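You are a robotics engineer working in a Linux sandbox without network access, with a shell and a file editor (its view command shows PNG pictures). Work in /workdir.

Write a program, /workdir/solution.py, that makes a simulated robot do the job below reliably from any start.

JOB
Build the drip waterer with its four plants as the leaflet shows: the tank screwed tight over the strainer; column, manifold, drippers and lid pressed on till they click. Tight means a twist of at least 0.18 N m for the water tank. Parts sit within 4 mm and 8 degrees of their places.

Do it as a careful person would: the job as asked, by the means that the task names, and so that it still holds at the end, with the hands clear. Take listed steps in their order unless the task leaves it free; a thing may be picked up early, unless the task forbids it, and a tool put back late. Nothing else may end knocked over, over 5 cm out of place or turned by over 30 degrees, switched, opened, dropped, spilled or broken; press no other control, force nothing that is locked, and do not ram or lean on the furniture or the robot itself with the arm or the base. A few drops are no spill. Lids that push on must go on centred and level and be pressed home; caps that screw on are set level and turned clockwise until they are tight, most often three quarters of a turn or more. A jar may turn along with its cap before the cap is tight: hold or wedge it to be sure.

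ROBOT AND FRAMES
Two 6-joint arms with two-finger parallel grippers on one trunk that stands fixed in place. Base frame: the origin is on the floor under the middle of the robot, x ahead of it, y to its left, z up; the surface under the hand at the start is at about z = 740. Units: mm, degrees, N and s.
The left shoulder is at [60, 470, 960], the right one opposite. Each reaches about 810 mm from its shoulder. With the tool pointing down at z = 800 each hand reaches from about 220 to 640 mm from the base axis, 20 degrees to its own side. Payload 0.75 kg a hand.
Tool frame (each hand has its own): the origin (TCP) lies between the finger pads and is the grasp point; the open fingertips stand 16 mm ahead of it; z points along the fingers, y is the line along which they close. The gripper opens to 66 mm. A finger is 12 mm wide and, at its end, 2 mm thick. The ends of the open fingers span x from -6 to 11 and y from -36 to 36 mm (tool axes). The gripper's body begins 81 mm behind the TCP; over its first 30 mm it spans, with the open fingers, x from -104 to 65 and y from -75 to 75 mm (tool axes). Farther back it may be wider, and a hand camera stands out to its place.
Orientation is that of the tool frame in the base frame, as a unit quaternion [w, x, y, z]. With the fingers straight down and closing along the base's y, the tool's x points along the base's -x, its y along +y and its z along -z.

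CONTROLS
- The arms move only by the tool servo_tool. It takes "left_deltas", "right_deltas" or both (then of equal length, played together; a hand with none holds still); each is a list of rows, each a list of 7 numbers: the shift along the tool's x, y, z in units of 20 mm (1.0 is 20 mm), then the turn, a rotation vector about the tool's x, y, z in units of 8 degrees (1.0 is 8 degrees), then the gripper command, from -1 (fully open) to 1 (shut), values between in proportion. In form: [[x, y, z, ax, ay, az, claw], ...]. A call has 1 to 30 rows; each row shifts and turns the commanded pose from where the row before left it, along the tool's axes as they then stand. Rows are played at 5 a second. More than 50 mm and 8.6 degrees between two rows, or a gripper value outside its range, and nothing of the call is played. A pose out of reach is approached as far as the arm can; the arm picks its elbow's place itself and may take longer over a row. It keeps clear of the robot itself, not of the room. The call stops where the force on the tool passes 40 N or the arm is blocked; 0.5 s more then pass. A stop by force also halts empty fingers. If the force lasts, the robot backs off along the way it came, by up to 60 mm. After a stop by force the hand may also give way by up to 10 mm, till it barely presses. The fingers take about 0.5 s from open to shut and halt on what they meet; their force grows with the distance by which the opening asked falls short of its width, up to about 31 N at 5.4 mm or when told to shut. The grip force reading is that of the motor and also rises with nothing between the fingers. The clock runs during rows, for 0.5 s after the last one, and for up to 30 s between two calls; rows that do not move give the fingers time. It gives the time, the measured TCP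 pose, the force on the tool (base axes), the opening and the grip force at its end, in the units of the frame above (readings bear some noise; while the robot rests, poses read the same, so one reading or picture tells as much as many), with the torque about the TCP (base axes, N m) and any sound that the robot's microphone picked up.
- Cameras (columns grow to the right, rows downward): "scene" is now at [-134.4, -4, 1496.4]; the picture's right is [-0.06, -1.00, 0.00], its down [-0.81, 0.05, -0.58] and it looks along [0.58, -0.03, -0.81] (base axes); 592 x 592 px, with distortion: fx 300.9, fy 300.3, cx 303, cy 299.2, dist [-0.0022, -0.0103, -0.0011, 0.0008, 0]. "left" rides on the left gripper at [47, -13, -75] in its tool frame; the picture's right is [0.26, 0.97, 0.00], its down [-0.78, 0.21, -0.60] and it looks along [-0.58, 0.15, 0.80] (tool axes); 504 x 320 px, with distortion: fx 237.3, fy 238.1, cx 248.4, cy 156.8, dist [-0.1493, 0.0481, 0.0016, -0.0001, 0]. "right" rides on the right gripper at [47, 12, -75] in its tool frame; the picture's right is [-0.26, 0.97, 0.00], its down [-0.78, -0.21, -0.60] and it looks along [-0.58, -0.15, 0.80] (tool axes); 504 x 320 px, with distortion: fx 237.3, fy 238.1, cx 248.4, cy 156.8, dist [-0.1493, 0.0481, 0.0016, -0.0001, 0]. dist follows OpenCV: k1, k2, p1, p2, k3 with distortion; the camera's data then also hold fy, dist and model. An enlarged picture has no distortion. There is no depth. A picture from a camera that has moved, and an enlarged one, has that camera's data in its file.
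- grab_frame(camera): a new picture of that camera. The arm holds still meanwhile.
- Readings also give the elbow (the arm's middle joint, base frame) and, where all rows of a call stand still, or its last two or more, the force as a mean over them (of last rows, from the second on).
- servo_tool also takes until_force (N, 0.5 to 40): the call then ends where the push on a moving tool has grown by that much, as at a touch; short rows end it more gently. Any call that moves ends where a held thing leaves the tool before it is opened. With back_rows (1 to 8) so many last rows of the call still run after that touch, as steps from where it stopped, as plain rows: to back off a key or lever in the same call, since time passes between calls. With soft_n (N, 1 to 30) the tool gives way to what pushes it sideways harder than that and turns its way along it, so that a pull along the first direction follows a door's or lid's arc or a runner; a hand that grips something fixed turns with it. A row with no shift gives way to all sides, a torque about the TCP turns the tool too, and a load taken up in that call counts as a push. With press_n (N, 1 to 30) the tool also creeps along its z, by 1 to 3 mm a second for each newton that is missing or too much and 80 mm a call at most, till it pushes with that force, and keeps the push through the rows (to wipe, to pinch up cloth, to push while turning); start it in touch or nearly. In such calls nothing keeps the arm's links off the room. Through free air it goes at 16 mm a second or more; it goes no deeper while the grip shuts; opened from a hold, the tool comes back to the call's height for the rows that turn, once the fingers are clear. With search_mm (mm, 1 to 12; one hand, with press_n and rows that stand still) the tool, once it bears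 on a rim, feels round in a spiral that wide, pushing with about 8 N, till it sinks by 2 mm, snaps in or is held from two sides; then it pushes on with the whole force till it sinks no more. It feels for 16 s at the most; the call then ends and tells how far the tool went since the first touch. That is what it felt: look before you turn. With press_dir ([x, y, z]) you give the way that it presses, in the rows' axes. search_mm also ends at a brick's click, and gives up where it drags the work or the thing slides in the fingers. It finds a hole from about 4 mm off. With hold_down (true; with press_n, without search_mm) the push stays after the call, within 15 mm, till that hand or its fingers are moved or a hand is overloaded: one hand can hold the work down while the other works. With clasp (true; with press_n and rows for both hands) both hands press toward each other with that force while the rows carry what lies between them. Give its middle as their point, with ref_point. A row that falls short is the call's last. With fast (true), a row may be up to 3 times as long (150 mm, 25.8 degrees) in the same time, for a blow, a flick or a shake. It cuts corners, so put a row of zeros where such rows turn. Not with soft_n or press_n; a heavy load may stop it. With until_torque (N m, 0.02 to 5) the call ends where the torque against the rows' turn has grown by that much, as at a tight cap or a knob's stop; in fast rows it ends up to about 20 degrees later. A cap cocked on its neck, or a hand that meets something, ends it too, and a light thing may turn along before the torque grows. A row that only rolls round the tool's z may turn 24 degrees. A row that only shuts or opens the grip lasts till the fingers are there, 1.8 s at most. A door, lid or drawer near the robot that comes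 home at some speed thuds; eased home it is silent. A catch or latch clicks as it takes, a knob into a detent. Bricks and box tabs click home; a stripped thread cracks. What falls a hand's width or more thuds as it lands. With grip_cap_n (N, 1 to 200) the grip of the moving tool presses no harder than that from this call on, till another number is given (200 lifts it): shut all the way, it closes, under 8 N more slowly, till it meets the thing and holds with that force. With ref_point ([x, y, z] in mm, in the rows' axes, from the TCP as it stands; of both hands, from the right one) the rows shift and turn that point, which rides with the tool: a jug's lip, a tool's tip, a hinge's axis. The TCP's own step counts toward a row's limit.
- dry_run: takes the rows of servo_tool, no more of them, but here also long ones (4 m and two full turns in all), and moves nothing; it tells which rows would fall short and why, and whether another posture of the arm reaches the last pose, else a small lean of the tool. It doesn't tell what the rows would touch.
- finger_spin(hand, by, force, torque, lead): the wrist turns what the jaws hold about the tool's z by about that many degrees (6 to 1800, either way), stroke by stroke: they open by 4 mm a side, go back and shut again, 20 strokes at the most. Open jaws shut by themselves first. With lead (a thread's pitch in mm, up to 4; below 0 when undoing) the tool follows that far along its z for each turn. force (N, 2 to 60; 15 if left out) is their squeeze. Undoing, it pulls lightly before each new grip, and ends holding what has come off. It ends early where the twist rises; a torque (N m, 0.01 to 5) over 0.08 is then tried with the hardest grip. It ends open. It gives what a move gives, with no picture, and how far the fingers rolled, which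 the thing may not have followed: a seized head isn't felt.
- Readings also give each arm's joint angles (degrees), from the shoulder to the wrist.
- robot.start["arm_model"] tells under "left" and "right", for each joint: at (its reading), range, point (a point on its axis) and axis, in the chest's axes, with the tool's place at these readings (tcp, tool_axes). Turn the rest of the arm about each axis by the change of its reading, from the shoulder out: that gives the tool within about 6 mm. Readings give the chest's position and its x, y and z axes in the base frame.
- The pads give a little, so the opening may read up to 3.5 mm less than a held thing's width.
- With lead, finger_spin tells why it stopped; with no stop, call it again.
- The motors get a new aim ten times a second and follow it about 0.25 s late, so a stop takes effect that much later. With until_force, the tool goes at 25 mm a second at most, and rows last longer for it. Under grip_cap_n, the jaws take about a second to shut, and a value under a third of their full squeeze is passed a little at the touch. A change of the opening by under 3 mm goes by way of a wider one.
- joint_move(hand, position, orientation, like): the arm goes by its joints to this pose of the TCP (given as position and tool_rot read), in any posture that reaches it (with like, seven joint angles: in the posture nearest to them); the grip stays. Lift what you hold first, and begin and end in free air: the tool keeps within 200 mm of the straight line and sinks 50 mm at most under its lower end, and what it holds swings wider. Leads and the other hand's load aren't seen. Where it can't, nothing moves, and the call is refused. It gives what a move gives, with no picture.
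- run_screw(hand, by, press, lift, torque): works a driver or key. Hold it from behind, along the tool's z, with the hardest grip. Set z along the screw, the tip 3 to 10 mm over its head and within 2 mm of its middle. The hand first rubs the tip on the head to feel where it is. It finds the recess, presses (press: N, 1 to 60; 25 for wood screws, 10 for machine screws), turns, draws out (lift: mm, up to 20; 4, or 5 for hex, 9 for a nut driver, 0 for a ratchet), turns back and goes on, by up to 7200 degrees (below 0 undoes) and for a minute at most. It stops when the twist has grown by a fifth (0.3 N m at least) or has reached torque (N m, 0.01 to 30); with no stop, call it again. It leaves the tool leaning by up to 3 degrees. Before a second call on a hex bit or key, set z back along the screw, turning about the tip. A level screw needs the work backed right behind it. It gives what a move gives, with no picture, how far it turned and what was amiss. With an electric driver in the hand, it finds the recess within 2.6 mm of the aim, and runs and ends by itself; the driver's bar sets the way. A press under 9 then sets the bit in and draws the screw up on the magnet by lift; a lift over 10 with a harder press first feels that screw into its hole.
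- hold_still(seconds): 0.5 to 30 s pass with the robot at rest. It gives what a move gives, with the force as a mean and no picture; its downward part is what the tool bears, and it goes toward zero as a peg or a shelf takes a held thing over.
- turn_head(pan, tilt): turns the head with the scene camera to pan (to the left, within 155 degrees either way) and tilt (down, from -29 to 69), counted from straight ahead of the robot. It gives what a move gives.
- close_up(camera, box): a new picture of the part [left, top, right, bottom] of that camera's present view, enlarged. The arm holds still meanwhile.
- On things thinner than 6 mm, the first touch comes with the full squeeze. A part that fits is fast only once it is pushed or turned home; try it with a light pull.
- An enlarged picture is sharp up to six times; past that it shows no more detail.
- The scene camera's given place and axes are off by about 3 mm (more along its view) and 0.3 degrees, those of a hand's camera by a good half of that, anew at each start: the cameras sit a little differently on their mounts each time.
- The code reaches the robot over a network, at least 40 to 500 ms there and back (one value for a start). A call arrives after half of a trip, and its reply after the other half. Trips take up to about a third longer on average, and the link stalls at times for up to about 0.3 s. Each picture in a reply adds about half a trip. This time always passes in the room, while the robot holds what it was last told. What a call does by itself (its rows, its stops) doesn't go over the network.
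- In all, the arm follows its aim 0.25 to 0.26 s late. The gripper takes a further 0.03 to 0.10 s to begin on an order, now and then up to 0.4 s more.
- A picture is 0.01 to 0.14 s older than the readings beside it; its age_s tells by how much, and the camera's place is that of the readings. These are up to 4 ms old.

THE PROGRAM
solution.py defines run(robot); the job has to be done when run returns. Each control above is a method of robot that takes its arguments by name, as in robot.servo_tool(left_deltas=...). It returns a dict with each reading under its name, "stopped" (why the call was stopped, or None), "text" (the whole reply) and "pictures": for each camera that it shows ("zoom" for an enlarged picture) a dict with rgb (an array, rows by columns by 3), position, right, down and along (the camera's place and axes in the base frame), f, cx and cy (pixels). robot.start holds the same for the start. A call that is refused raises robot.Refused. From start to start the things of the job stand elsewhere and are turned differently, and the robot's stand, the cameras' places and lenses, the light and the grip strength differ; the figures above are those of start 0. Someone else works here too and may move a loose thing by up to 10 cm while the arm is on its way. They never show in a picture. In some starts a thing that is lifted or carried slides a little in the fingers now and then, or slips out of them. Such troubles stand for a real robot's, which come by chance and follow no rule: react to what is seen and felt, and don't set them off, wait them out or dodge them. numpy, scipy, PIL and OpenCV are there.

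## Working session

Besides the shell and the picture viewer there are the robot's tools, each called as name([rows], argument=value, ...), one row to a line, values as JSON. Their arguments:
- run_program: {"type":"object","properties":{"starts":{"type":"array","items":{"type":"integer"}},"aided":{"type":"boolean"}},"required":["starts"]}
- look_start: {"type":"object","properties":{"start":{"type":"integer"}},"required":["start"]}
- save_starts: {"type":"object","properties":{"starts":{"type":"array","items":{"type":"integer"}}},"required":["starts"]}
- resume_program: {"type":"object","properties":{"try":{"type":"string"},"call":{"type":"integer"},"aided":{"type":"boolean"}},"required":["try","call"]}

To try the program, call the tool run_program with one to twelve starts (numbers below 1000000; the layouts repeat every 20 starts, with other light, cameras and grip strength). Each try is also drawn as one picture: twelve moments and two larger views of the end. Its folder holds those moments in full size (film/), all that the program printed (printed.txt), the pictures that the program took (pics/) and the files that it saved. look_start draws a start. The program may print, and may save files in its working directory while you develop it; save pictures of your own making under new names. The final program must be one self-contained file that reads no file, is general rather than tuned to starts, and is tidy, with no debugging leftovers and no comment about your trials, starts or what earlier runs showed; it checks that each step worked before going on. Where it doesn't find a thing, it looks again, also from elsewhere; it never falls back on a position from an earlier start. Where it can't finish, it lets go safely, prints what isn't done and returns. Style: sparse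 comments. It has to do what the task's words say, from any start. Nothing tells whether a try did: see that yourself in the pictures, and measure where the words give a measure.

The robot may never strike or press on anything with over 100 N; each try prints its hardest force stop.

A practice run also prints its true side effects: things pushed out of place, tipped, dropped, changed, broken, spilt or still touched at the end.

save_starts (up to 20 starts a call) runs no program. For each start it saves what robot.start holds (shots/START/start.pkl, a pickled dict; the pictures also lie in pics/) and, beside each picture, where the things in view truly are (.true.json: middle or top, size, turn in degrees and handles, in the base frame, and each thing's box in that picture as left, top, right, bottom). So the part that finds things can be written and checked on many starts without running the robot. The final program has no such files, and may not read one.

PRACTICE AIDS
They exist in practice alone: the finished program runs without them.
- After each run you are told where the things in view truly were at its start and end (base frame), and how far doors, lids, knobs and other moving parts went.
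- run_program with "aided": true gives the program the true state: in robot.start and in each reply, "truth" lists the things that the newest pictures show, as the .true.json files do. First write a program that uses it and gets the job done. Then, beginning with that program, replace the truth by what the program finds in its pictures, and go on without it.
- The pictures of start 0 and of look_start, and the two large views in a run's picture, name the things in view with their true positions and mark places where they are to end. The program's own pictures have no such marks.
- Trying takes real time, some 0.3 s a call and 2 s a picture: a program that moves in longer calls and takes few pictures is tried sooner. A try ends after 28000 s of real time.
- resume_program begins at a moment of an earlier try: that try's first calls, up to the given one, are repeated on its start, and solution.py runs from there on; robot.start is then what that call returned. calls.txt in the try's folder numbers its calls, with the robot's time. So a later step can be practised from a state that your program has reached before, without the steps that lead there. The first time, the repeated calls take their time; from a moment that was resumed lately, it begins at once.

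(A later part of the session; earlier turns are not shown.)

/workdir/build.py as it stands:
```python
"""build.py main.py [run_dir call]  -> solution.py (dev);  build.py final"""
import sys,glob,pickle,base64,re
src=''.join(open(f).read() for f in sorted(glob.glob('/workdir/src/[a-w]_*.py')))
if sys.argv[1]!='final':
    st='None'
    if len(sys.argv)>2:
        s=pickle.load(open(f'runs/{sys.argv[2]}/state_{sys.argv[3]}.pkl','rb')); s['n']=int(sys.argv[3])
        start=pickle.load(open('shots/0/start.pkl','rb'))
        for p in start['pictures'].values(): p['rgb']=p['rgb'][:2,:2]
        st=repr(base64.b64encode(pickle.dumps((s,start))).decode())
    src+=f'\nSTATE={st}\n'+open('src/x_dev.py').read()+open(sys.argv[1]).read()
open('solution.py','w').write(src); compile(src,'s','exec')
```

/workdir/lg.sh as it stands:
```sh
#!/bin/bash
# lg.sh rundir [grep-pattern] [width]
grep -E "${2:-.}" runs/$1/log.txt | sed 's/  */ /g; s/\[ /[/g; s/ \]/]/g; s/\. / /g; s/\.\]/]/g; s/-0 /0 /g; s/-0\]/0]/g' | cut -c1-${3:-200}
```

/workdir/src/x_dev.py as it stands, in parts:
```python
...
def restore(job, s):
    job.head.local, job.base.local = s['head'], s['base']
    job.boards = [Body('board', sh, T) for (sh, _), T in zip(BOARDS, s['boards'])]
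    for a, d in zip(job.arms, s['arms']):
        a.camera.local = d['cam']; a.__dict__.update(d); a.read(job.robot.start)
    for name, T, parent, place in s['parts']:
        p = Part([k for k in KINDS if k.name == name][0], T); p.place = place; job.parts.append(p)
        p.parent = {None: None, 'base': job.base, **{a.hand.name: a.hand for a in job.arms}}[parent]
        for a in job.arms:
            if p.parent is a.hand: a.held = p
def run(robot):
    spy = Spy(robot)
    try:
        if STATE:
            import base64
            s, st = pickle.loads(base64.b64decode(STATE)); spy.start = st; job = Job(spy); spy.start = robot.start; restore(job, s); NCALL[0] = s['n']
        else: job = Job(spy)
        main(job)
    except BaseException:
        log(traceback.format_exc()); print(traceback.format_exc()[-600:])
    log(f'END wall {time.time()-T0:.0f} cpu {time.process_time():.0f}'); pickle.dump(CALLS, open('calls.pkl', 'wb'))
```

resume_program(try="010_start0", call=33)

```text
start 0: the program ran to its end; ended at 97 s after 13 calls; force stops 0; side effects: none; picture: runs/011_start0/film.png
truly, at the start (base frame, mm): potted jade plant middle [479.0, 347.0, 783.0], turned -89.0 degrees; potted jade plant middle [480.0, 267.0, 783.0], turned -89.0 degrees; potted jade plant middle [579.0, 348.0, 783.0], turned -89.0 degrees; potted jade plant middle [580.0, 268.0, 783.0], turned -89.0 degrees; yellow strainer middle [411.0, -424.0, 778.0], turned -84.0 degrees; square column middle [531.0, 192.0, 797.0], turned -89.0 degrees; cross manifold middle [558.0, -348.0, 768.0], turned -84.0 degrees; red dripper middle [390.0, -225.0, 772.0], turned -84.0 degrees; red dripper middle [395.0, -275.0, 772.0], turned -84.0 degrees; red dripper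 middle [400.0, -324.0, 772.0], turned -84.0 degrees; red dripper middle [405.0, -374.0, 772.0], turned -84.0 degrees; water tank middle [599.0, -203.0, 789.0], turned -84.0 degrees; tank lid middle [479.0, -216.0, 763.0], turned -84.0 degrees; waterer parts board middle [510.0, -313.0, 758.0], turned -84.0 degrees; waterer base middle [525.0, -15.0, 757.0], turned -90.0 degrees; waterer pot board middle [530.0, 267.0, 754.0], turned -89.0 degrees
truly, at the end (base frame, mm): potted jade plant middle [479.0, 347.0, 783.0], turned -89.0 degrees; potted jade plant middle [480.0, 267.0, 783.0], turned -89.0 degrees; potted jade plant middle [579.0, 348.0, 783.0], turned -89.0 degrees; potted jade plant middle [580.0, 268.0, 783.0], turned -89.0 degrees; yellow strainer middle [411.0, -424.0, 778.0], turned -84.0 degrees; square column middle [531.0, 192.0, 797.0], turned -89.0 degrees; cross manifold middle [558.0, -348.0, 768.0], turned -84.0 degrees; red dripper middle [390.0, -225.0, 772.0], turned -84.0 degrees; red dripper middle [395.0, -275.0, 772.0], turned -84.0 degrees; red dripper middle [400.0, -324.0, 772.0], turned -84.0 degrees; red dripper middle [405.0, -374.0, 772.0], turned -84.0 degrees; water tank middle [599.0, -203.0, 789.0], turned -84.0 degrees; tank lid middle [479.0, -216.0, 763.0], turned -84.0 degrees; waterer base middle [525.0, -15.0, 757.0], turned -90.0 degrees; waterer parts board middle [510.0, -313.0, 758.0], turned -84.0 degrees; waterer pot board middle [530.0, 267.0, 754.0], turned -89.0 degrees
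^^^^^^^^^^^^^^^^^^^^^^^^^^^^^^^^^^^^^^^^^^^^^^^^^^^^^^^^^^^^^^^^^^^^
  File "solution.py", line 976, in candidates
    best = np.argmax(scores)
    return _wrapfunc(a, 'argmax', axis=axis, out=out, **kwds)
    return bound(*args, **kwds)
ValueError: attempt to get argmax of an empty sequence
```

```bash
cd /workdir && ./lg.sh 011_start0 . 210 | grep -v '^ ' | head -12; sed -i "s/    job.head.local, job.base.local = s\['head'\], s\['base'\]/    job.head.local, job.base.local, job.lenses = s['head'], s['base'], s['lenses']/; s/print(traceback.format_exc()\[-600:\])/print(traceback.format_exc()[-150:])/" src/x_dev.py; python build.py m2.py 010_start0 33
```

```text
[34] CHECKPOINT column
[34] PLAN column left ['[530 193 816] head 2 lean 60 str 412 cost 0.6', '[526 -12 821] head -90 lean 60 str 561 cost 2.5'] 0.4s wall 39
[35] mv r 18 [412.5 -96.4 875.8] err [1.9 0.9 -0.1][0.1 -0.3 0.1] q [47 20 106 -5 19 6] F [6 4 2] gap 66.1
[37] jump 83.0 [-0.39 0.06 0 -0.03 -0.35 0.75 0.36] [34 1 0 133 86 -21 -61]
[38] mv l 18 [512.5 192.1 881] err [-0.1 -0.6 0.9][-0.1 -0.1 0.1] q [46 27 110 83 -41 -51] F [0 -1 0] gap 36.0
[40] FIT1 0.1s left:0.00 scene:0.00 | column[0 0 0][0 0 0](0.00/0,0.00/0) left hand[0 0 0][0 0 0]
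[40] the column is not where it was
[42] jump 91.7 [0.06 1.7 0 0.71 0.88 -0.32 -0.8] [22 -5 0 125 5 23 13]
[43] mv l 18 [339.3 470.5 1009.1] err [-0.7 0.6 -0.9][0 0.3 0.3] q [0 -15 116 0 78 0] F [-8 -2 -6] gap 36.0
[46] Traceback (most recent call last):
<run_path>.Trouble: the column is not where it was
During handling of the above exception, another exception occurred:
```

resume_program(try="010_start0", call=33)

```text
start 0: the program ran to its end; ended at 218 s after 83 calls; force stops 0; side effects: none; picture: runs/012_start0/film.png
truly, at the start (base frame, mm): potted jade plant middle [479.0, 347.0, 783.0], turned -89.0 degrees; potted jade plant middle [480.0, 267.0, 783.0], turned -89.0 degrees; potted jade plant middle [579.0, 348.0, 783.0], turned -89.0 degrees; potted jade plant middle [580.0, 268.0, 783.0], turned -89.0 degrees; yellow strainer middle [411.0, -424.0, 778.0], turned -84.0 degrees; square column middle [531.0, 192.0, 797.0], turned -89.0 degrees; cross manifold middle [558.0, -348.0, 768.0], turned -84.0 degrees; red dripper middle [390.0, -225.0, 772.0], turned -84.0 degrees; red dripper middle [395.0, -275.0, 772.0], turned -84.0 degrees; red dripper middle [400.0, -324.0, 772.0], turned -84.0 degrees; red dripper middle [405.0, -374.0, 772.0], turned -84.0 degrees; water tank middle [599.0, -203.0, 789.0], turned -84.0 degrees; tank lid middle [479.0, -216.0, 763.0], turned -84.0 degrees; waterer parts board middle [510.0, -313.0, 758.0], turned -84.0 degrees; waterer base middle [525.0, -15.0, 757.0], turned -90.0 degrees; waterer pot board middle [530.0, 267.0, 754.0], turned -89.0 degrees
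truly, at the end (base frame, mm): potted jade plant middle [525.0, -85.0, 786.0], turned -92.0 degrees; potted jade plant middle [479.0, 268.0, 783.0], turned -90.0 degrees; potted jade plant middle [579.0, 348.0, 783.0], turned -90.0 degrees; potted jade plant middle [579.0, 268.0, 783.0], turned -90.0 degrees; yellow strainer middle [411.0, -424.0, 778.0], turned -84.0 degrees; square column middle [525.0, -15.0, 802.0], turned 180.0 degrees; cross manifold middle [558.0, -348.0, 768.0], turned -84.0 degrees; red dripper middle [390.0, -225.0, 772.0], turned -84.0 degrees; red dripper middle [395.0, -275.0, 772.0], turned -84.0 degrees; red dripper middle [400.0, -324.0, 772.0], turned -84.0 degrees; red dripper middle [405.0, -374.0, 772.0], turned -84.0 degrees; water tank middle [599.0, -203.0, 789.0], turned -84.0 degrees; tank lid middle [479.0, -216.0, 763.0], turned -84.0 degrees; waterer base middle [525.0, -15.0, 757.0], turned -90.0 degrees; waterer parts board middle [510.0, -313.0, 758.0], turned -84.0 degrees; waterer leaflet middle [839.0, -10.0, 873.0], turned -96.0 degrees
tion.py", line 788, in play
    raise Trouble(f"the {self.side} arm was stopped on its way")
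<run_path>.Trouble: the right arm was stopped on its way
```

```bash
cd /workdir && ls && wc -l src/*.py && ./lg.sh 012_start0 . 210 | grep -v '^ ' | tail -60
```

```text
build.py
cal.pkl
dims.py
kin.py
lg.sh
lib.py
m1.py
m2.py
mont.py
pics
pshapes.py
runs
shots
solution.py
src
start0
t1.py
t10.py
t2.py
t3.py
t4.py
t5.py
t6.py
t7.py
t8.py
t9.py
v
   95 src/a_math.py
  119 src/b_shapes.py
  114 src/c_parts.py
  278 src/d_vision.py
  285 src/e_arm.py
  145 src/f_world.py
  176 src/g_job.py
   93 src/x_dev.py
   49 src/x_head.py
 1354 total
[54] mv l 1 [525.4 -12.8 844] err [-0.3 0.2 -0.1][0.1 0 0] q [34 57 58 68 47 -96] F [-11 6 1] gap 21.0
[56] FIT3 0.6s left:0.73 right:0.83 | column[0 -0.1 0][0.1 0.1 0.1](0.76/136,0.75/187) base[0.5 -0.1 0][0 0 -0.2](0.84/154,0.86/660) left hand[0.5 -0.5 0.6][-0.1 0 0] right hand[0.3 0 0.2][0 0 -0.1]
[56] aligned [-0.4 -0.1 23.2][0.3 -0.3 -0.1]
[57] press 0.0 z 838.0 err [-0.4 -0.1 0.6] [0 0 0] F [-12 7 6] -0.21 gap 21.0
[58] press 0 z 834.6 err [-0.7 -0.2 0.6] [0 0.1 -0.1] F [-12 9 5] -0.41 gap 21.0
[59] press 0 z 830.0 err [0.5 -0.6 -0.6] [0 0.1 0] F [-6 4 4] -0.29 gap 21.0
[60] press 0 z 825.9 err [0.4 -0.8 -0.1] [-0.1 0.1 0] F [0 2 4] -0.44 gap 21.0
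[61] press 0 z 824.5 err [0.6 -0.5 2.6] [-0.4 -0.1 0.1] F [3 -1 5] -0.46 gap 21.0
[62] press 0.0 z 823.4 err [0.4 -0.3 2.9] [-0.3 -0.1 0.2] F [3 0 4] -0.42 gap 21.0
[63] press 0.0 z 821.1 err [0.1 0 1.7] [-0.1 -0.1 0.2] F [-12 8 5] 0.14 gap 21.0
[64] press 0.0 z 820.1 err [-0.1 0 2] [-0.1 0 0.1] F [-17 10 5] 0.25 gap 21.0
[65] press 2.5 z 819.8 err [0 -0.4 1.7] [-0.4 -0.2 0] F [-5 3 8] -0.07 gap 21.0
[66] !! servo_tool None ['heard: snap'] 
[66] press 5.0 z 818.9 err [-0.1 -0.4 0.8] [-0.3 -0.1 -0.1] F [-17 11 12] 0.61 gap 21.0
[67] lowered [-0.2 -0.5 1][-0.2 -0.1 -0.3]
[69] mv l 9 [526.8 -13.5 878.1] err [0.2 -0.4 1.5][-0.3 -0.3 -0.2] q [34 54 57 66 49 -93] F [16 -11 -4] gap 36.0
[72] FIT4 0.8s left:0.70 right:0.83 scene:0.83 | column[0.6 0.2 0.1][0.1 -0.6 -0.3](0.74/133,0.79/165,0.85/156) base[-0.5 0.1 0][0 0 0.2](0.87/18,0.86/632,0.83/938) left hand[-1 0.7 -1.7][0.2 0.2 0.2] right han
[72] RESULT column [0.6 0.2 0.1][0.1 -0.6 -0.3]
[73] CHECKPOINT pot
[73] PLAN pot left ['[477 349 791] head -20 lean 60 str 270 cost 0.0', '[523 -83 795] head -20 lean 60 str 582 cost 5.6'] 1.3s wall 61
[74] mv r 5 [357.3 -183.7 887.8] err [-1 1.8 0.8][0.2 0 0.3] q [45 3 129 -11 14 14] F [6 9 -1] gap 66.1
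[76] jump 150.5 [-0.3 2.05 0 -0.24 -0.31 0.97 0.1] [33 17 0 121 -8 -20 -4]
[77] mv l 20 [463 354.8 857.8] err [2.7 -0.3 1.5][-0.1 -0.4 0.2] q [13 14 145 -9 -40 4] F [6 -1 3] gap 59.8
[79] FIT5 0.4s left:0.74 scene:0.44 | pot[-0.6 0.7 0][0 -0.1 0](0.95/19,0.78/188) left hand[-0.1 -0.7 -0.6][-0.2 0.1 0]
[80] mv l 8 [475.8 350.7 797.2] err [0 0.8 -0.1][0 -0.1 0.1] q [14 29 140 -7 -51 2] F [-2 -1 4] gap 59.8
[81] mv l 3 [474.3 349.8 789.9] err [-1.5 -0.1 -1.4][0.1 0.4 0.2] q [14 30 140 -6 -51 1] F [-4 2 1] gap 59.8
[82] mv l 1 [475.6 351.7 790.9] err [-0.1 1.8 -0.3][0 0 0.3] q [14 30 140 -6 -51 1] F [-4 2 -3] gap 59.8
[83] mv l 1 [475.2 351 789.3] err [-0.6 0.9 -1.5][0 0.4 0.3] q [14 30 140 -6 -51 1] F [-5 1 -2] gap 59.8
[84] mv l 1 [476 349.6 791.6] err [0.2 -0.4 0.4][0.1 -0.1 -0.3] q [14 30 140 -6 -51 1] F [-3 -1 -5] gap 59.8
[86] mv l 13 [477.5 350.4 819.4] err [1.5 -0.2 -1.9][0.1 0.2 -0.1] q [14 23 141 -7 -45 2] F [6 -2 -7] gap 44.4
[88] jump 175.7 [-0.19 0.21 0 0.88 0.4 -0.34 -0.24] [37 17 0 109 -35 7 46]
[89] mv l 28 [523.9 -83.6 825] err [0.6 -1.5 2.4][-0.6 -0.1 -0.1] q [59 65 46 -66 35 85] F [2 -1 0] gap 44.4
[92] FIT6 0.7s left:0.72 right:0.80 scene:0.46 | pot[0.8 1.1 -0.7][0.2 0.9 -0.3](0.69/131,0.64/46,0.31/4) base[0 0 0][0 0 -0.1](0.75/206,0.81/375,0.46/469) left hand[0.9 -0.8 0.9][-0.1 0.1 -0.3] right hand[-0.3
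[93] mv l 6 [524.7 -82.8 813] err [1.5 0.7 2.1][-0.2 -0.1 0.3] q [59 66 45 -69 36 88] F [3 -7 -1] gap 44.4
[94] mv l 1 [524 -84.1 812] err [0.6 -0.7 0.9][-0.3 0 0.1] q [60 67 45 -69 36 88] F [4 -8 -2] gap 44.4
[95] mv l 1 [523.6 -84.5 812.1] err [0.2 -1 0][0.1 0.2 -0.2] q [59 67 45 -68 36 87] F [-5 9 -2] gap 44.4
[96] mv l 1 [523.5 -84.3 812.4] err [0 -0.6 0.4][0 0.1 0.1] q [59 67 45 -68 36 86] F [-5 10 -1] gap 44.4
[97] mv l 1 [522.8 -84.1 808.9] err [-0.9 -0.4 -2.1][0.4 0.3 -0.2] q [59 67 45 -67 36 86] F [-2 1 0] gap 44.4
[98] mv l 1 [522.9 -83.2 806.8] err [-0.4 0.3 -4][0.2 0.2 -0.1] q [59 67 46 -69 35 88] F [11 -18 -8] gap 44.4
[100] FIT7 0.5s left:0.68 right:0.78 | pot[-0.2 0 0.1][0 -0.4 0](0.75/135,0.80/43) base[0.5 0.2 0][0 0 -0.2](0.66/276,0.75/245) left hand[-0.4 -0.5 0][0 0 0.1] right hand[0 0 0][0.1 0 0]
[101] mv l 1 [522.9 -84.6 809.2] err [-0.4 -1.3 2.4][0 0.1 -0.2] q [59 67 45 -68 35 87] F [-1 4 0] gap 44.4
[102] mv l 1 [524 -83.2 807.9] err [0.5 0.3 0.9][0 0.1 0] q [59 67 45 -68 35 87] F [1 -2 0] gap 44.4
[102] aligned [0.3 0.2 13.1][0.2 0 0.3]
[103] press 0.0 z 796.7 err [-1 1.5 -1.6] [0.2 0.1 0.1] F [2 -4 3] 0.4 gap 44.4
[104] press 0 z 792.3 err [-0.4 0.5 -0.4] [0.1 0.2 0.1] F [-10 15 7] 0.24 gap 44.4
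[105] press 0 z 789.4 err [0.3 -0.2 0.2] [0 0.1 0.1] F [-4 8 6] 0.32 gap 44.4
[106] press 0.0 z 789.4 err [0.2 -0.4 1] [0 0 -0.2] F [10 -19 -6] 0.33 gap 44.4
[107] press 2.5 z 789.3 err [-0.1 -0.1 0.9] [0 0.1 0.1] F [-7 15 10] -0.45 gap 44.4
[108] lowered [0 -0.3 1.1][0 0.2 0.2]
[110] mv l 10 [522.2 -84 850.4] err [-0.2 1.9 -2.6][0.4 0.1 0.3] q [59 62 46 -64 37 81] F [5 -9 -4] gap 60.2
[113] FIT8 0.8s left:0.77 right:0.83 scene:0.42 | pot[0.3 -0.1 0.5][0.1 -0.1 0](0.92/29,0.93/105,0.00/0) base[-0.7 0 0][0 0 0](0.87/93,0.81/504,0.42/546) left hand[0.1 -0.3 0.1][0 0 0] right hand[0 -0.1 0][0 -0
[113] RESULT pot [0.3 -0.1 0.5][0.1 -0.1 0]
[114] CHECKPOINT pot
[114] PLAN pot left ['[478 270 791] head -30 lean 60 str 299 cost 0.0', '[595 -11 795] head -70 lean 60 str 576 cost 5.3'] 1.1s wall 133
[115] !! servo_tool None ['right hand out of reach, approached as far as the arm can: row 4 (row 4: the arm would meet the other arm; short by 3.0 mm and 0.0 degrees)'] 
[116] jump 217.5 [0.05 1.45 0 -0.03 0.01 0.54 -0.01] [44 16 0 108 -6 21 8]
[116] mv r 7 [425.5 -126.3 885.2] err [-34.4 -27.7 16.2][-0.4 0.4 -0.4] q [44 17 108 -6 21 8] F [2 3 -3] gap 66.1
[116] Traceback (most recent call last):
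<run_path>.Trouble: the right arm was stopped on its way
[116] END wall 136 cpu 12
```

```bash
cd /workdir && cat src/a_math.py src/b_shapes.py src/c_parts.py
```

```text
"""Builds the drip waterer: column, pots, manifold, drippers, strainer, tank, lid.

Parts and hands are located by fitting edge models to the pictures of the head
and hand cameras; the same fits teach each arm how far it is from its readings.
"""
from dataclasses import dataclass
from functools import cached_property, lru_cache
from itertools import combinations

import cv2
import numpy as np
from scipy.spatial import ConvexHull
from scipy.spatial.transform import Rotation

UP = np.array([0.0, 0.0, 1.0])
DEG = np.pi / 180


class Trouble(Exception):
    """A step did not work."""


# ---------------------------------------------------------------- geometry

def norm(v):
    return float(np.linalg.norm(v))


def unit(v):
    return v / np.maximum(np.linalg.norm(v, axis=-1, keepdims=True), 1e-9)


def rot(vector):
    return cv2.Rodrigues(np.array(vector, float))[0]


def rotvec(matrix):
    return Rotation.from_matrix(matrix).as_rotvec()


def pose(position=(0, 0, 0), axes=None):
    T = np.eye(4)
    T[:3, 3] = position
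    if axes is not None:
        T[:3, :3] = axes
    return T


def upright(position, yaw=0.0):
    return pose(position, rot(UP * yaw * DEG))


def inverse(T):
    return pose(-T[:3, :3].T @ T[:3, 3], T[:3, :3].T)


def apply(T, points):
    return np.asarray(points, float) @ T[:3, :3].T + T[:3, 3]


def shifted(T, by):
    return pose(T[:3, 3] + by, T[:3, :3])


def nudged(T, twist):
    """T shifted, and turned about its own origin, in its parent's axes."""
    return pose(T[:3, 3] + twist[:3], rot(twist[3:]) @ T[:3, :3])


def twist_to(A, B):
    return np.r_[B[:3, 3] - A[:3, 3], rotvec(B[:3, :3] @ A[:3, :3].T)]


def yaw_of(T):
    return np.arctan2(T[1, 0] - T[0, 1], T[0, 0] + T[1, 1]) / DEG


def tilt_of(T):
    return np.arccos(np.clip(T[2, 2], -1, 1)) / DEG


def wrap(angle, period=360.0):
    return (angle + period / 2) % period - period / 2


def leaning(heading, lean):
    """Tool axes with the fingers closing level, `lean` degrees from straight down."""
    return rot(UP * heading * DEG) @ rot([0, -lean * DEG, 0]) @ np.diag([-1.0, 1.0, -1.0])


def spread(x, y, z, rx, ry, rz):
    """Covariance of a twist, from deviations in mm and degrees."""
    return np.diag(np.array([x, y, z, rx * DEG, ry * DEG, rz * DEG]) ** 2)


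# ------------------------------------------------------------------ shapes

ANY, GREEN, GREY, WHITE, BLACK, RED, YELLOW, BLUE, WOOD, LEAF = range(10)
EDGE_STEP = 1.0


class Shape:
    """Sample points on a part's edges, and the convex solids that can hide them."""

    def __init__(self):
        self.edges, self.cones, self.solids = [], [], []

    def line(self, a, b, tint):
        self.edges.append(line_samples(np.array(a, float), np.array(b, float), tint))
        return self

    def circle(self, z, r, tint, at=(0, 0)):
        a = np.linspace(0, 2 * np.pi, int(2 * np.pi * r / EDGE_STEP), endpoint=False)
        c, s, o = np.cos(a), np.sin(a), np.zeros_like(a)
        self.edges.append(np.c_[at[0] + r * c, at[1] + r * s, o + z, -s, c, o, o + tint])
        return self

    def frame(self, z, half, tint, at=(0, 0)):
        corners = rectangle(z, half, at)
        for k in range(4):
            self.line(corners[k - 1], corners[k], tint)
        return self

    def solid(self, vertices, opaque=True):
        vertices = np.array(vertices, float)
        planes = np.unique(ConvexHull(vertices).equations.round(5), axis=0)
        middle = vertices.mean(0)
        radius = np.linalg.norm(vertices - middle, axis=1).max() if opaque else -np.inf
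        self.solids.append((planes, middle, radius, vertices))
        return self

    def cone(self, z0, r0, z1, r1, tint=None, at=(0, 0), rims=(True, True), opaque=True):
        self.solid([[at[0] + r * np.cos(t), at[1] + r * np.sin(t), z]
                    for z, r in ((z0, r0), (z1, r1)) for t in np.arange(20) * np.pi / 10], opaque)
        if tint is not None:
            self.cones.append((z0, r0, z1, r1, tint, np.array(at, float)))
            for drawn, z, r in zip(rims, (z0, z1), (r0, r1)):
                if drawn:
                    self.circle(z, r, tint, at)
        return self

    def block(self, z0, half0, z1, half1, tint=None, at=(0, 0), rims=(True, True)):
        low, high = rectangle(z0, half0, at), rectangle(z1, half1, at)
        self.solid(np.r_[low, high])
        if tint is not None:
            for a, b in zip(low, high):
                self.line(a, b, tint)
            for drawn, z, half in zip(rims, (z0, z1), (half0, half1)):
                if drawn:
                    self.frame(z, half, tint, at)
        return self

    def samples(self, eye):
        """Rows of point, tangent and tint: the edges, and the outlines seen from `eye`."""
        rows = [np.zeros((0, 7))] + self.edges
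        for z0, r0, z1, r1, tint, at in self.cones:
            away = eye[:2] - at
            cos = (r0 + (r1 - r0) * (eye[2] - z0) / (z1 - z0)) / max(norm(away), 1e-6)
            if abs(cos) < 0.98:
                for side in (-1, 1):
                    a = np.arctan2(away[1], away[0]) + side * np.arccos(cos)
                    out = np.array([np.cos(a), np.sin(a)])
                    rows.append(line_samples(np.r_[at + r0 * out, z0], np.r_[at + r1 * out, z1], tint))
        return np.concatenate(rows)

    def hides(self, eye, points, grow=-0.15):
        rays = eye - points
        length = np.linalg.norm(rays, axis=1)
        rays = rays / length[:, None]
        hidden = np.zeros(len(points), bool)
        for planes, middle, radius, _ in self.solids:
            along = np.clip(((middle - points) * rays).sum(1), 0, length)
            miss = np.linalg.norm(points + along[:, None] * rays - middle, axis=1)
            near = np.flatnonzero((miss < radius + grow + 1) & ~hidden)
            if len(near):
                rate = rays[near] @ planes[:, :3].T + 1e-9
                t = (grow - points[near] @ planes[:, :3].T - planes[:, 3]) / rate
                enter = np.where(rate < 0, t, 0).max(1)
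                leave = np.minimum(np.where(rate > 0, t, np.inf).min(1), length[near])
                hidden[near] = leave > np.maximum(enter, 0)
        return hidden

    def distance(self, points):
        """A lower bound of each point's distance from the solids; below 0 inside."""
        return np.min([(points @ p[:, :3].T + p[:, 3]).max(1) for p, *_ in self.solids], axis=0)

    def vertices(self):
        return np.concatenate([s[3] for s in self.solids])

    @cached_property
    def cloud(self):
        """Points all over the solids' faces."""
        rng, points = np.random.default_rng(0), [self.vertices()] + [e[::4, :3] for e in self.edges]
        for *_, vertices in self.solids:
            for a, b, c in vertices[ConvexHull(vertices).simplices]:
                points.append(rng.dirichlet([1, 1, 1], round(norm(np.cross(b - a, c - a)) / 60)) @ [a, b, c])
        return np.concatenate(points)


def line_samples(a, b, tint):
    n = max(1, round(norm(b - a) / EDGE_STEP))
    t = (np.arange(n)[:, None] + 0.5) / n
    return np.c_[a + t * (b - a), np.tile(np.r_[unit(b - a), tint], (n, 1))]


def rectangle(z, half, at):
    a, b = np.broadcast_to(half, 2)
    return np.array([[at[0] + i * a, at[1] + j * b, z] for i, j in ((1, 1), (-1, 1), (-1, -1), (1, -1))], float)


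def compass(radius):
    return [(radius, 0), (0, radius), (-radius, 0), (0, -radius)]


def base_shape():
    s = Shape().cone(0, 106, 11.5, 105.3, GREEN, rims=(False, True))
    s.block(12, 17, 34, 17, GREEN).frame(34, 8.1, GREEN)
    for at in compass(70):
        s.cone(12, 24.4, 24, 24.4, GREEN, at).circle(24, 20.2, GREEN, at)
    return s


def column_shape():
    s = Shape().block(0, 6, 3, 8, BLACK).block(3, 8, 18, 8, BLACK, rims=(False, False))
    s.block(18, 10.9, 79.7, 10.9, GREY)
    return s.block(79.7, 8, 89, 8, GREY).block(89, 8, 92, 6, GREY, rims=(False, True))


def pot_shape():
    s = Shape().cone(0, 17.1, 32, 21.6, ANY, rims=(True, False)).cone(32, 23, 41.8, 23, WHITE)
    return s.circle(41.8, 20.3, WHITE).cone(44, 19, 68, 17)


def manifold_shape():
    s = Shape().block(0, 13.8, 15, 13.8, BLACK, rims=(True, False)).block(15, 21.8, 26.7, 21.8, BLACK)
    for at in compass(51):
        half = (30.8, 9.9) if at[0] else (9.9, 30.8)
        s.block(15.2, half, 26.7, half, BLACK, at)
    for at in compass(70):
        s.circle(26.7, 3.8, BLACK, at)
    return s.cone(26.7, 15.2, 38, 15.2, BLACK, rims=(False, True)).circle(38, 6.8, BLACK)


def dripper_shape():
    s = Shape().cone(0, 1, 8, 3.2, BLACK, rims=(False, False)).cone(8, 3.2, 26, 3.2, BLACK, rims=(False, False))
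    return s.cone(26, 7.2, 42, 7.2, RED)


def strainer_shape():
    s = Shape().cone(0, 4, 4, 6, ANY, rims=(True, False)).cone(4, 6, 16.7, 6, ANY, rims=(False, False))
    return s.cone(16.7, 10.4, 19.4, 10.4, YELLOW).cone(19.4, 5.7, 35.8, 5.7, YELLOW)


def tank_shape():
    s = Shape().cone(0, 20.3, 13.5, 20.3, BLUE, rims=(True, False)).cone(13.5, 27, 18, 27, BLUE)
    s.circle(18, 12.3, BLUE).circle(80, 23.7, BLUE)
    s.cone(75, 27, 80, 27, BLUE, opaque=False)
    return s.cone(18, 26.9, 75, 26.9, ANY, rims=(False, False), opaque=False)


def lid_shape():
    s = Shape().cone(0, 20, 10, 23.5, BLUE, rims=(True, False))
    return s.cone(10, 27.5, 12.5, 27.5, BLUE).cone(12.5, 8.5, 28.2, 8.5, BLUE)


def pot_board_shape():
    return Shape().block(0, (99.8, 119.8), 8.7, (99.8, 119.8), WOOD).block(8.7, 19.8, 28.5, 19.8, WOOD, (0, -75))


def parts_board_shape():
    s = Shape().block(0, (149.8, 139.8), 8.7, (149.8, 139.8), WOOD)
    return s.block(8.7, (14.8, 124.8), 36.8, (14.8, 124.8), WOOD, (-110, 0))


def finger_outline(gap):
    s = Shape()
    for side in (-1, 1):
        y = side * gap / 2
        s.line([-1.2, y, 15.6], [9.2, y, 15.6], BLACK).line([-1.2, y, 15.6], [-9.2, y, -30], BLACK)
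        s.line([9.0, y + side * 0.5, 15.6], [18.2, y + side * 8.5, -20], BLACK)
    return s


@lru_cache(None)
def hand_shape(side, gap):
    s = Shape()
    for sign in (-1, 1):
        for sections in (((16, (-1.5, 9.3), 1), (-35, (-16, 22), 13)), ((-35, (-16, 22), 13), (-81, (-30, 27), 22))):
            s.solid([[x, sign * (gap / 2 + y), z] for z, xs, thick in sections for x in xs for y in (0, thick)])
    s.block(-111, (33, 75), -81, (33, 75)).block(-230, 30, -111, 30)
    s.block(-140, (40, 22), -90, (40, 22), at=(-66, 0))
    return s.block(-97, (17, 12), -80, (17, 12), at=(48, -14 if side == "left" else 14))


@dataclass(frozen=True, eq=False)
class Kind:
    """Sizes are in the part's own frame, whose origin is the middle of its foot."""

    name: str
    shape: Shape
    places: list         # on the base
    seat: float          # height of the foot when it is home
    stored: float        # height of the foot on its board
    depth: float         # from first entering to home
    width: float         # between the fingers
    grip: float          # height of the grasp
    pinch: tuple         # the point of the tool that holds it there
    leans: tuple
    top: float
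    push: float          # the hardest push that it gets, in N
    square: bool = False


MIDDLE, PADS, TIPS = [(0, 0)], (2, 0, 3), (6, 0, 12)
COLUMN = Kind("column", column_shape(), MIDDLE, 16, 10.8, 18, 22, 62, PADS, (45, 50, 55, 60), 92, 23, True)
POT = Kind("pot", pot_shape(), compass(70), 12, 8.7, 12, 46, 37, (3, 0, 6), (45, 50, 55, 60), 68, 3)
MANIFOLD = Kind("manifold", manifold_shape(), MIDDLE, 95.7, 8.7, 12, 30, 34, TIPS, (25, 30, 35, 40, 45, 50, 55), 38, 23, True)
DRIPPER = Kind("dripper", dripper_shape(), compass(70), 96.4, 10.9, 26, 14.4, 34, TIPS, (25, 30, 35, 40, 45, 50, 55), 42, 18)
STRAINER = Kind("strainer", strainer_shape(), MIDDLE, 117, 20.1, 17, 11.4, 27.5, TIPS, (25, 30, 35, 40, 45, 50, 55), 36, 5)
TANK = Kind("tank", tank_shape(), MIDDLE, 124, 8.7, 10, 54, 50, PADS, (30, 35, 40), 80, 3)
LID = Kind("lid", lid_shape(), MIDDLE, 194, 8.7, 10, 17, 20.5, TIPS, (25, 30, 35, 40, 45, 50, 55), 28, 23)
KINDS = (COLUMN, POT, MANIFOLD, DRIPPER, STRAINER, TANK, LID)
BOARDS = (
    (pot_board_shape(), [(COLUMN, (0, -75))] + [(POT, (x, y)) for x in (-50, 50) for y in (0, 80)]),
    (parts_board_shape(), [(DRIPPER, (-110, y)) for y in (-50, 0, 50, 100)]
     + [(STRAINER, (-110, -100)), (LID, (-20, 100)), (TANK, (100, 100)), (MANIFOLD, (45, -40))]))
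```

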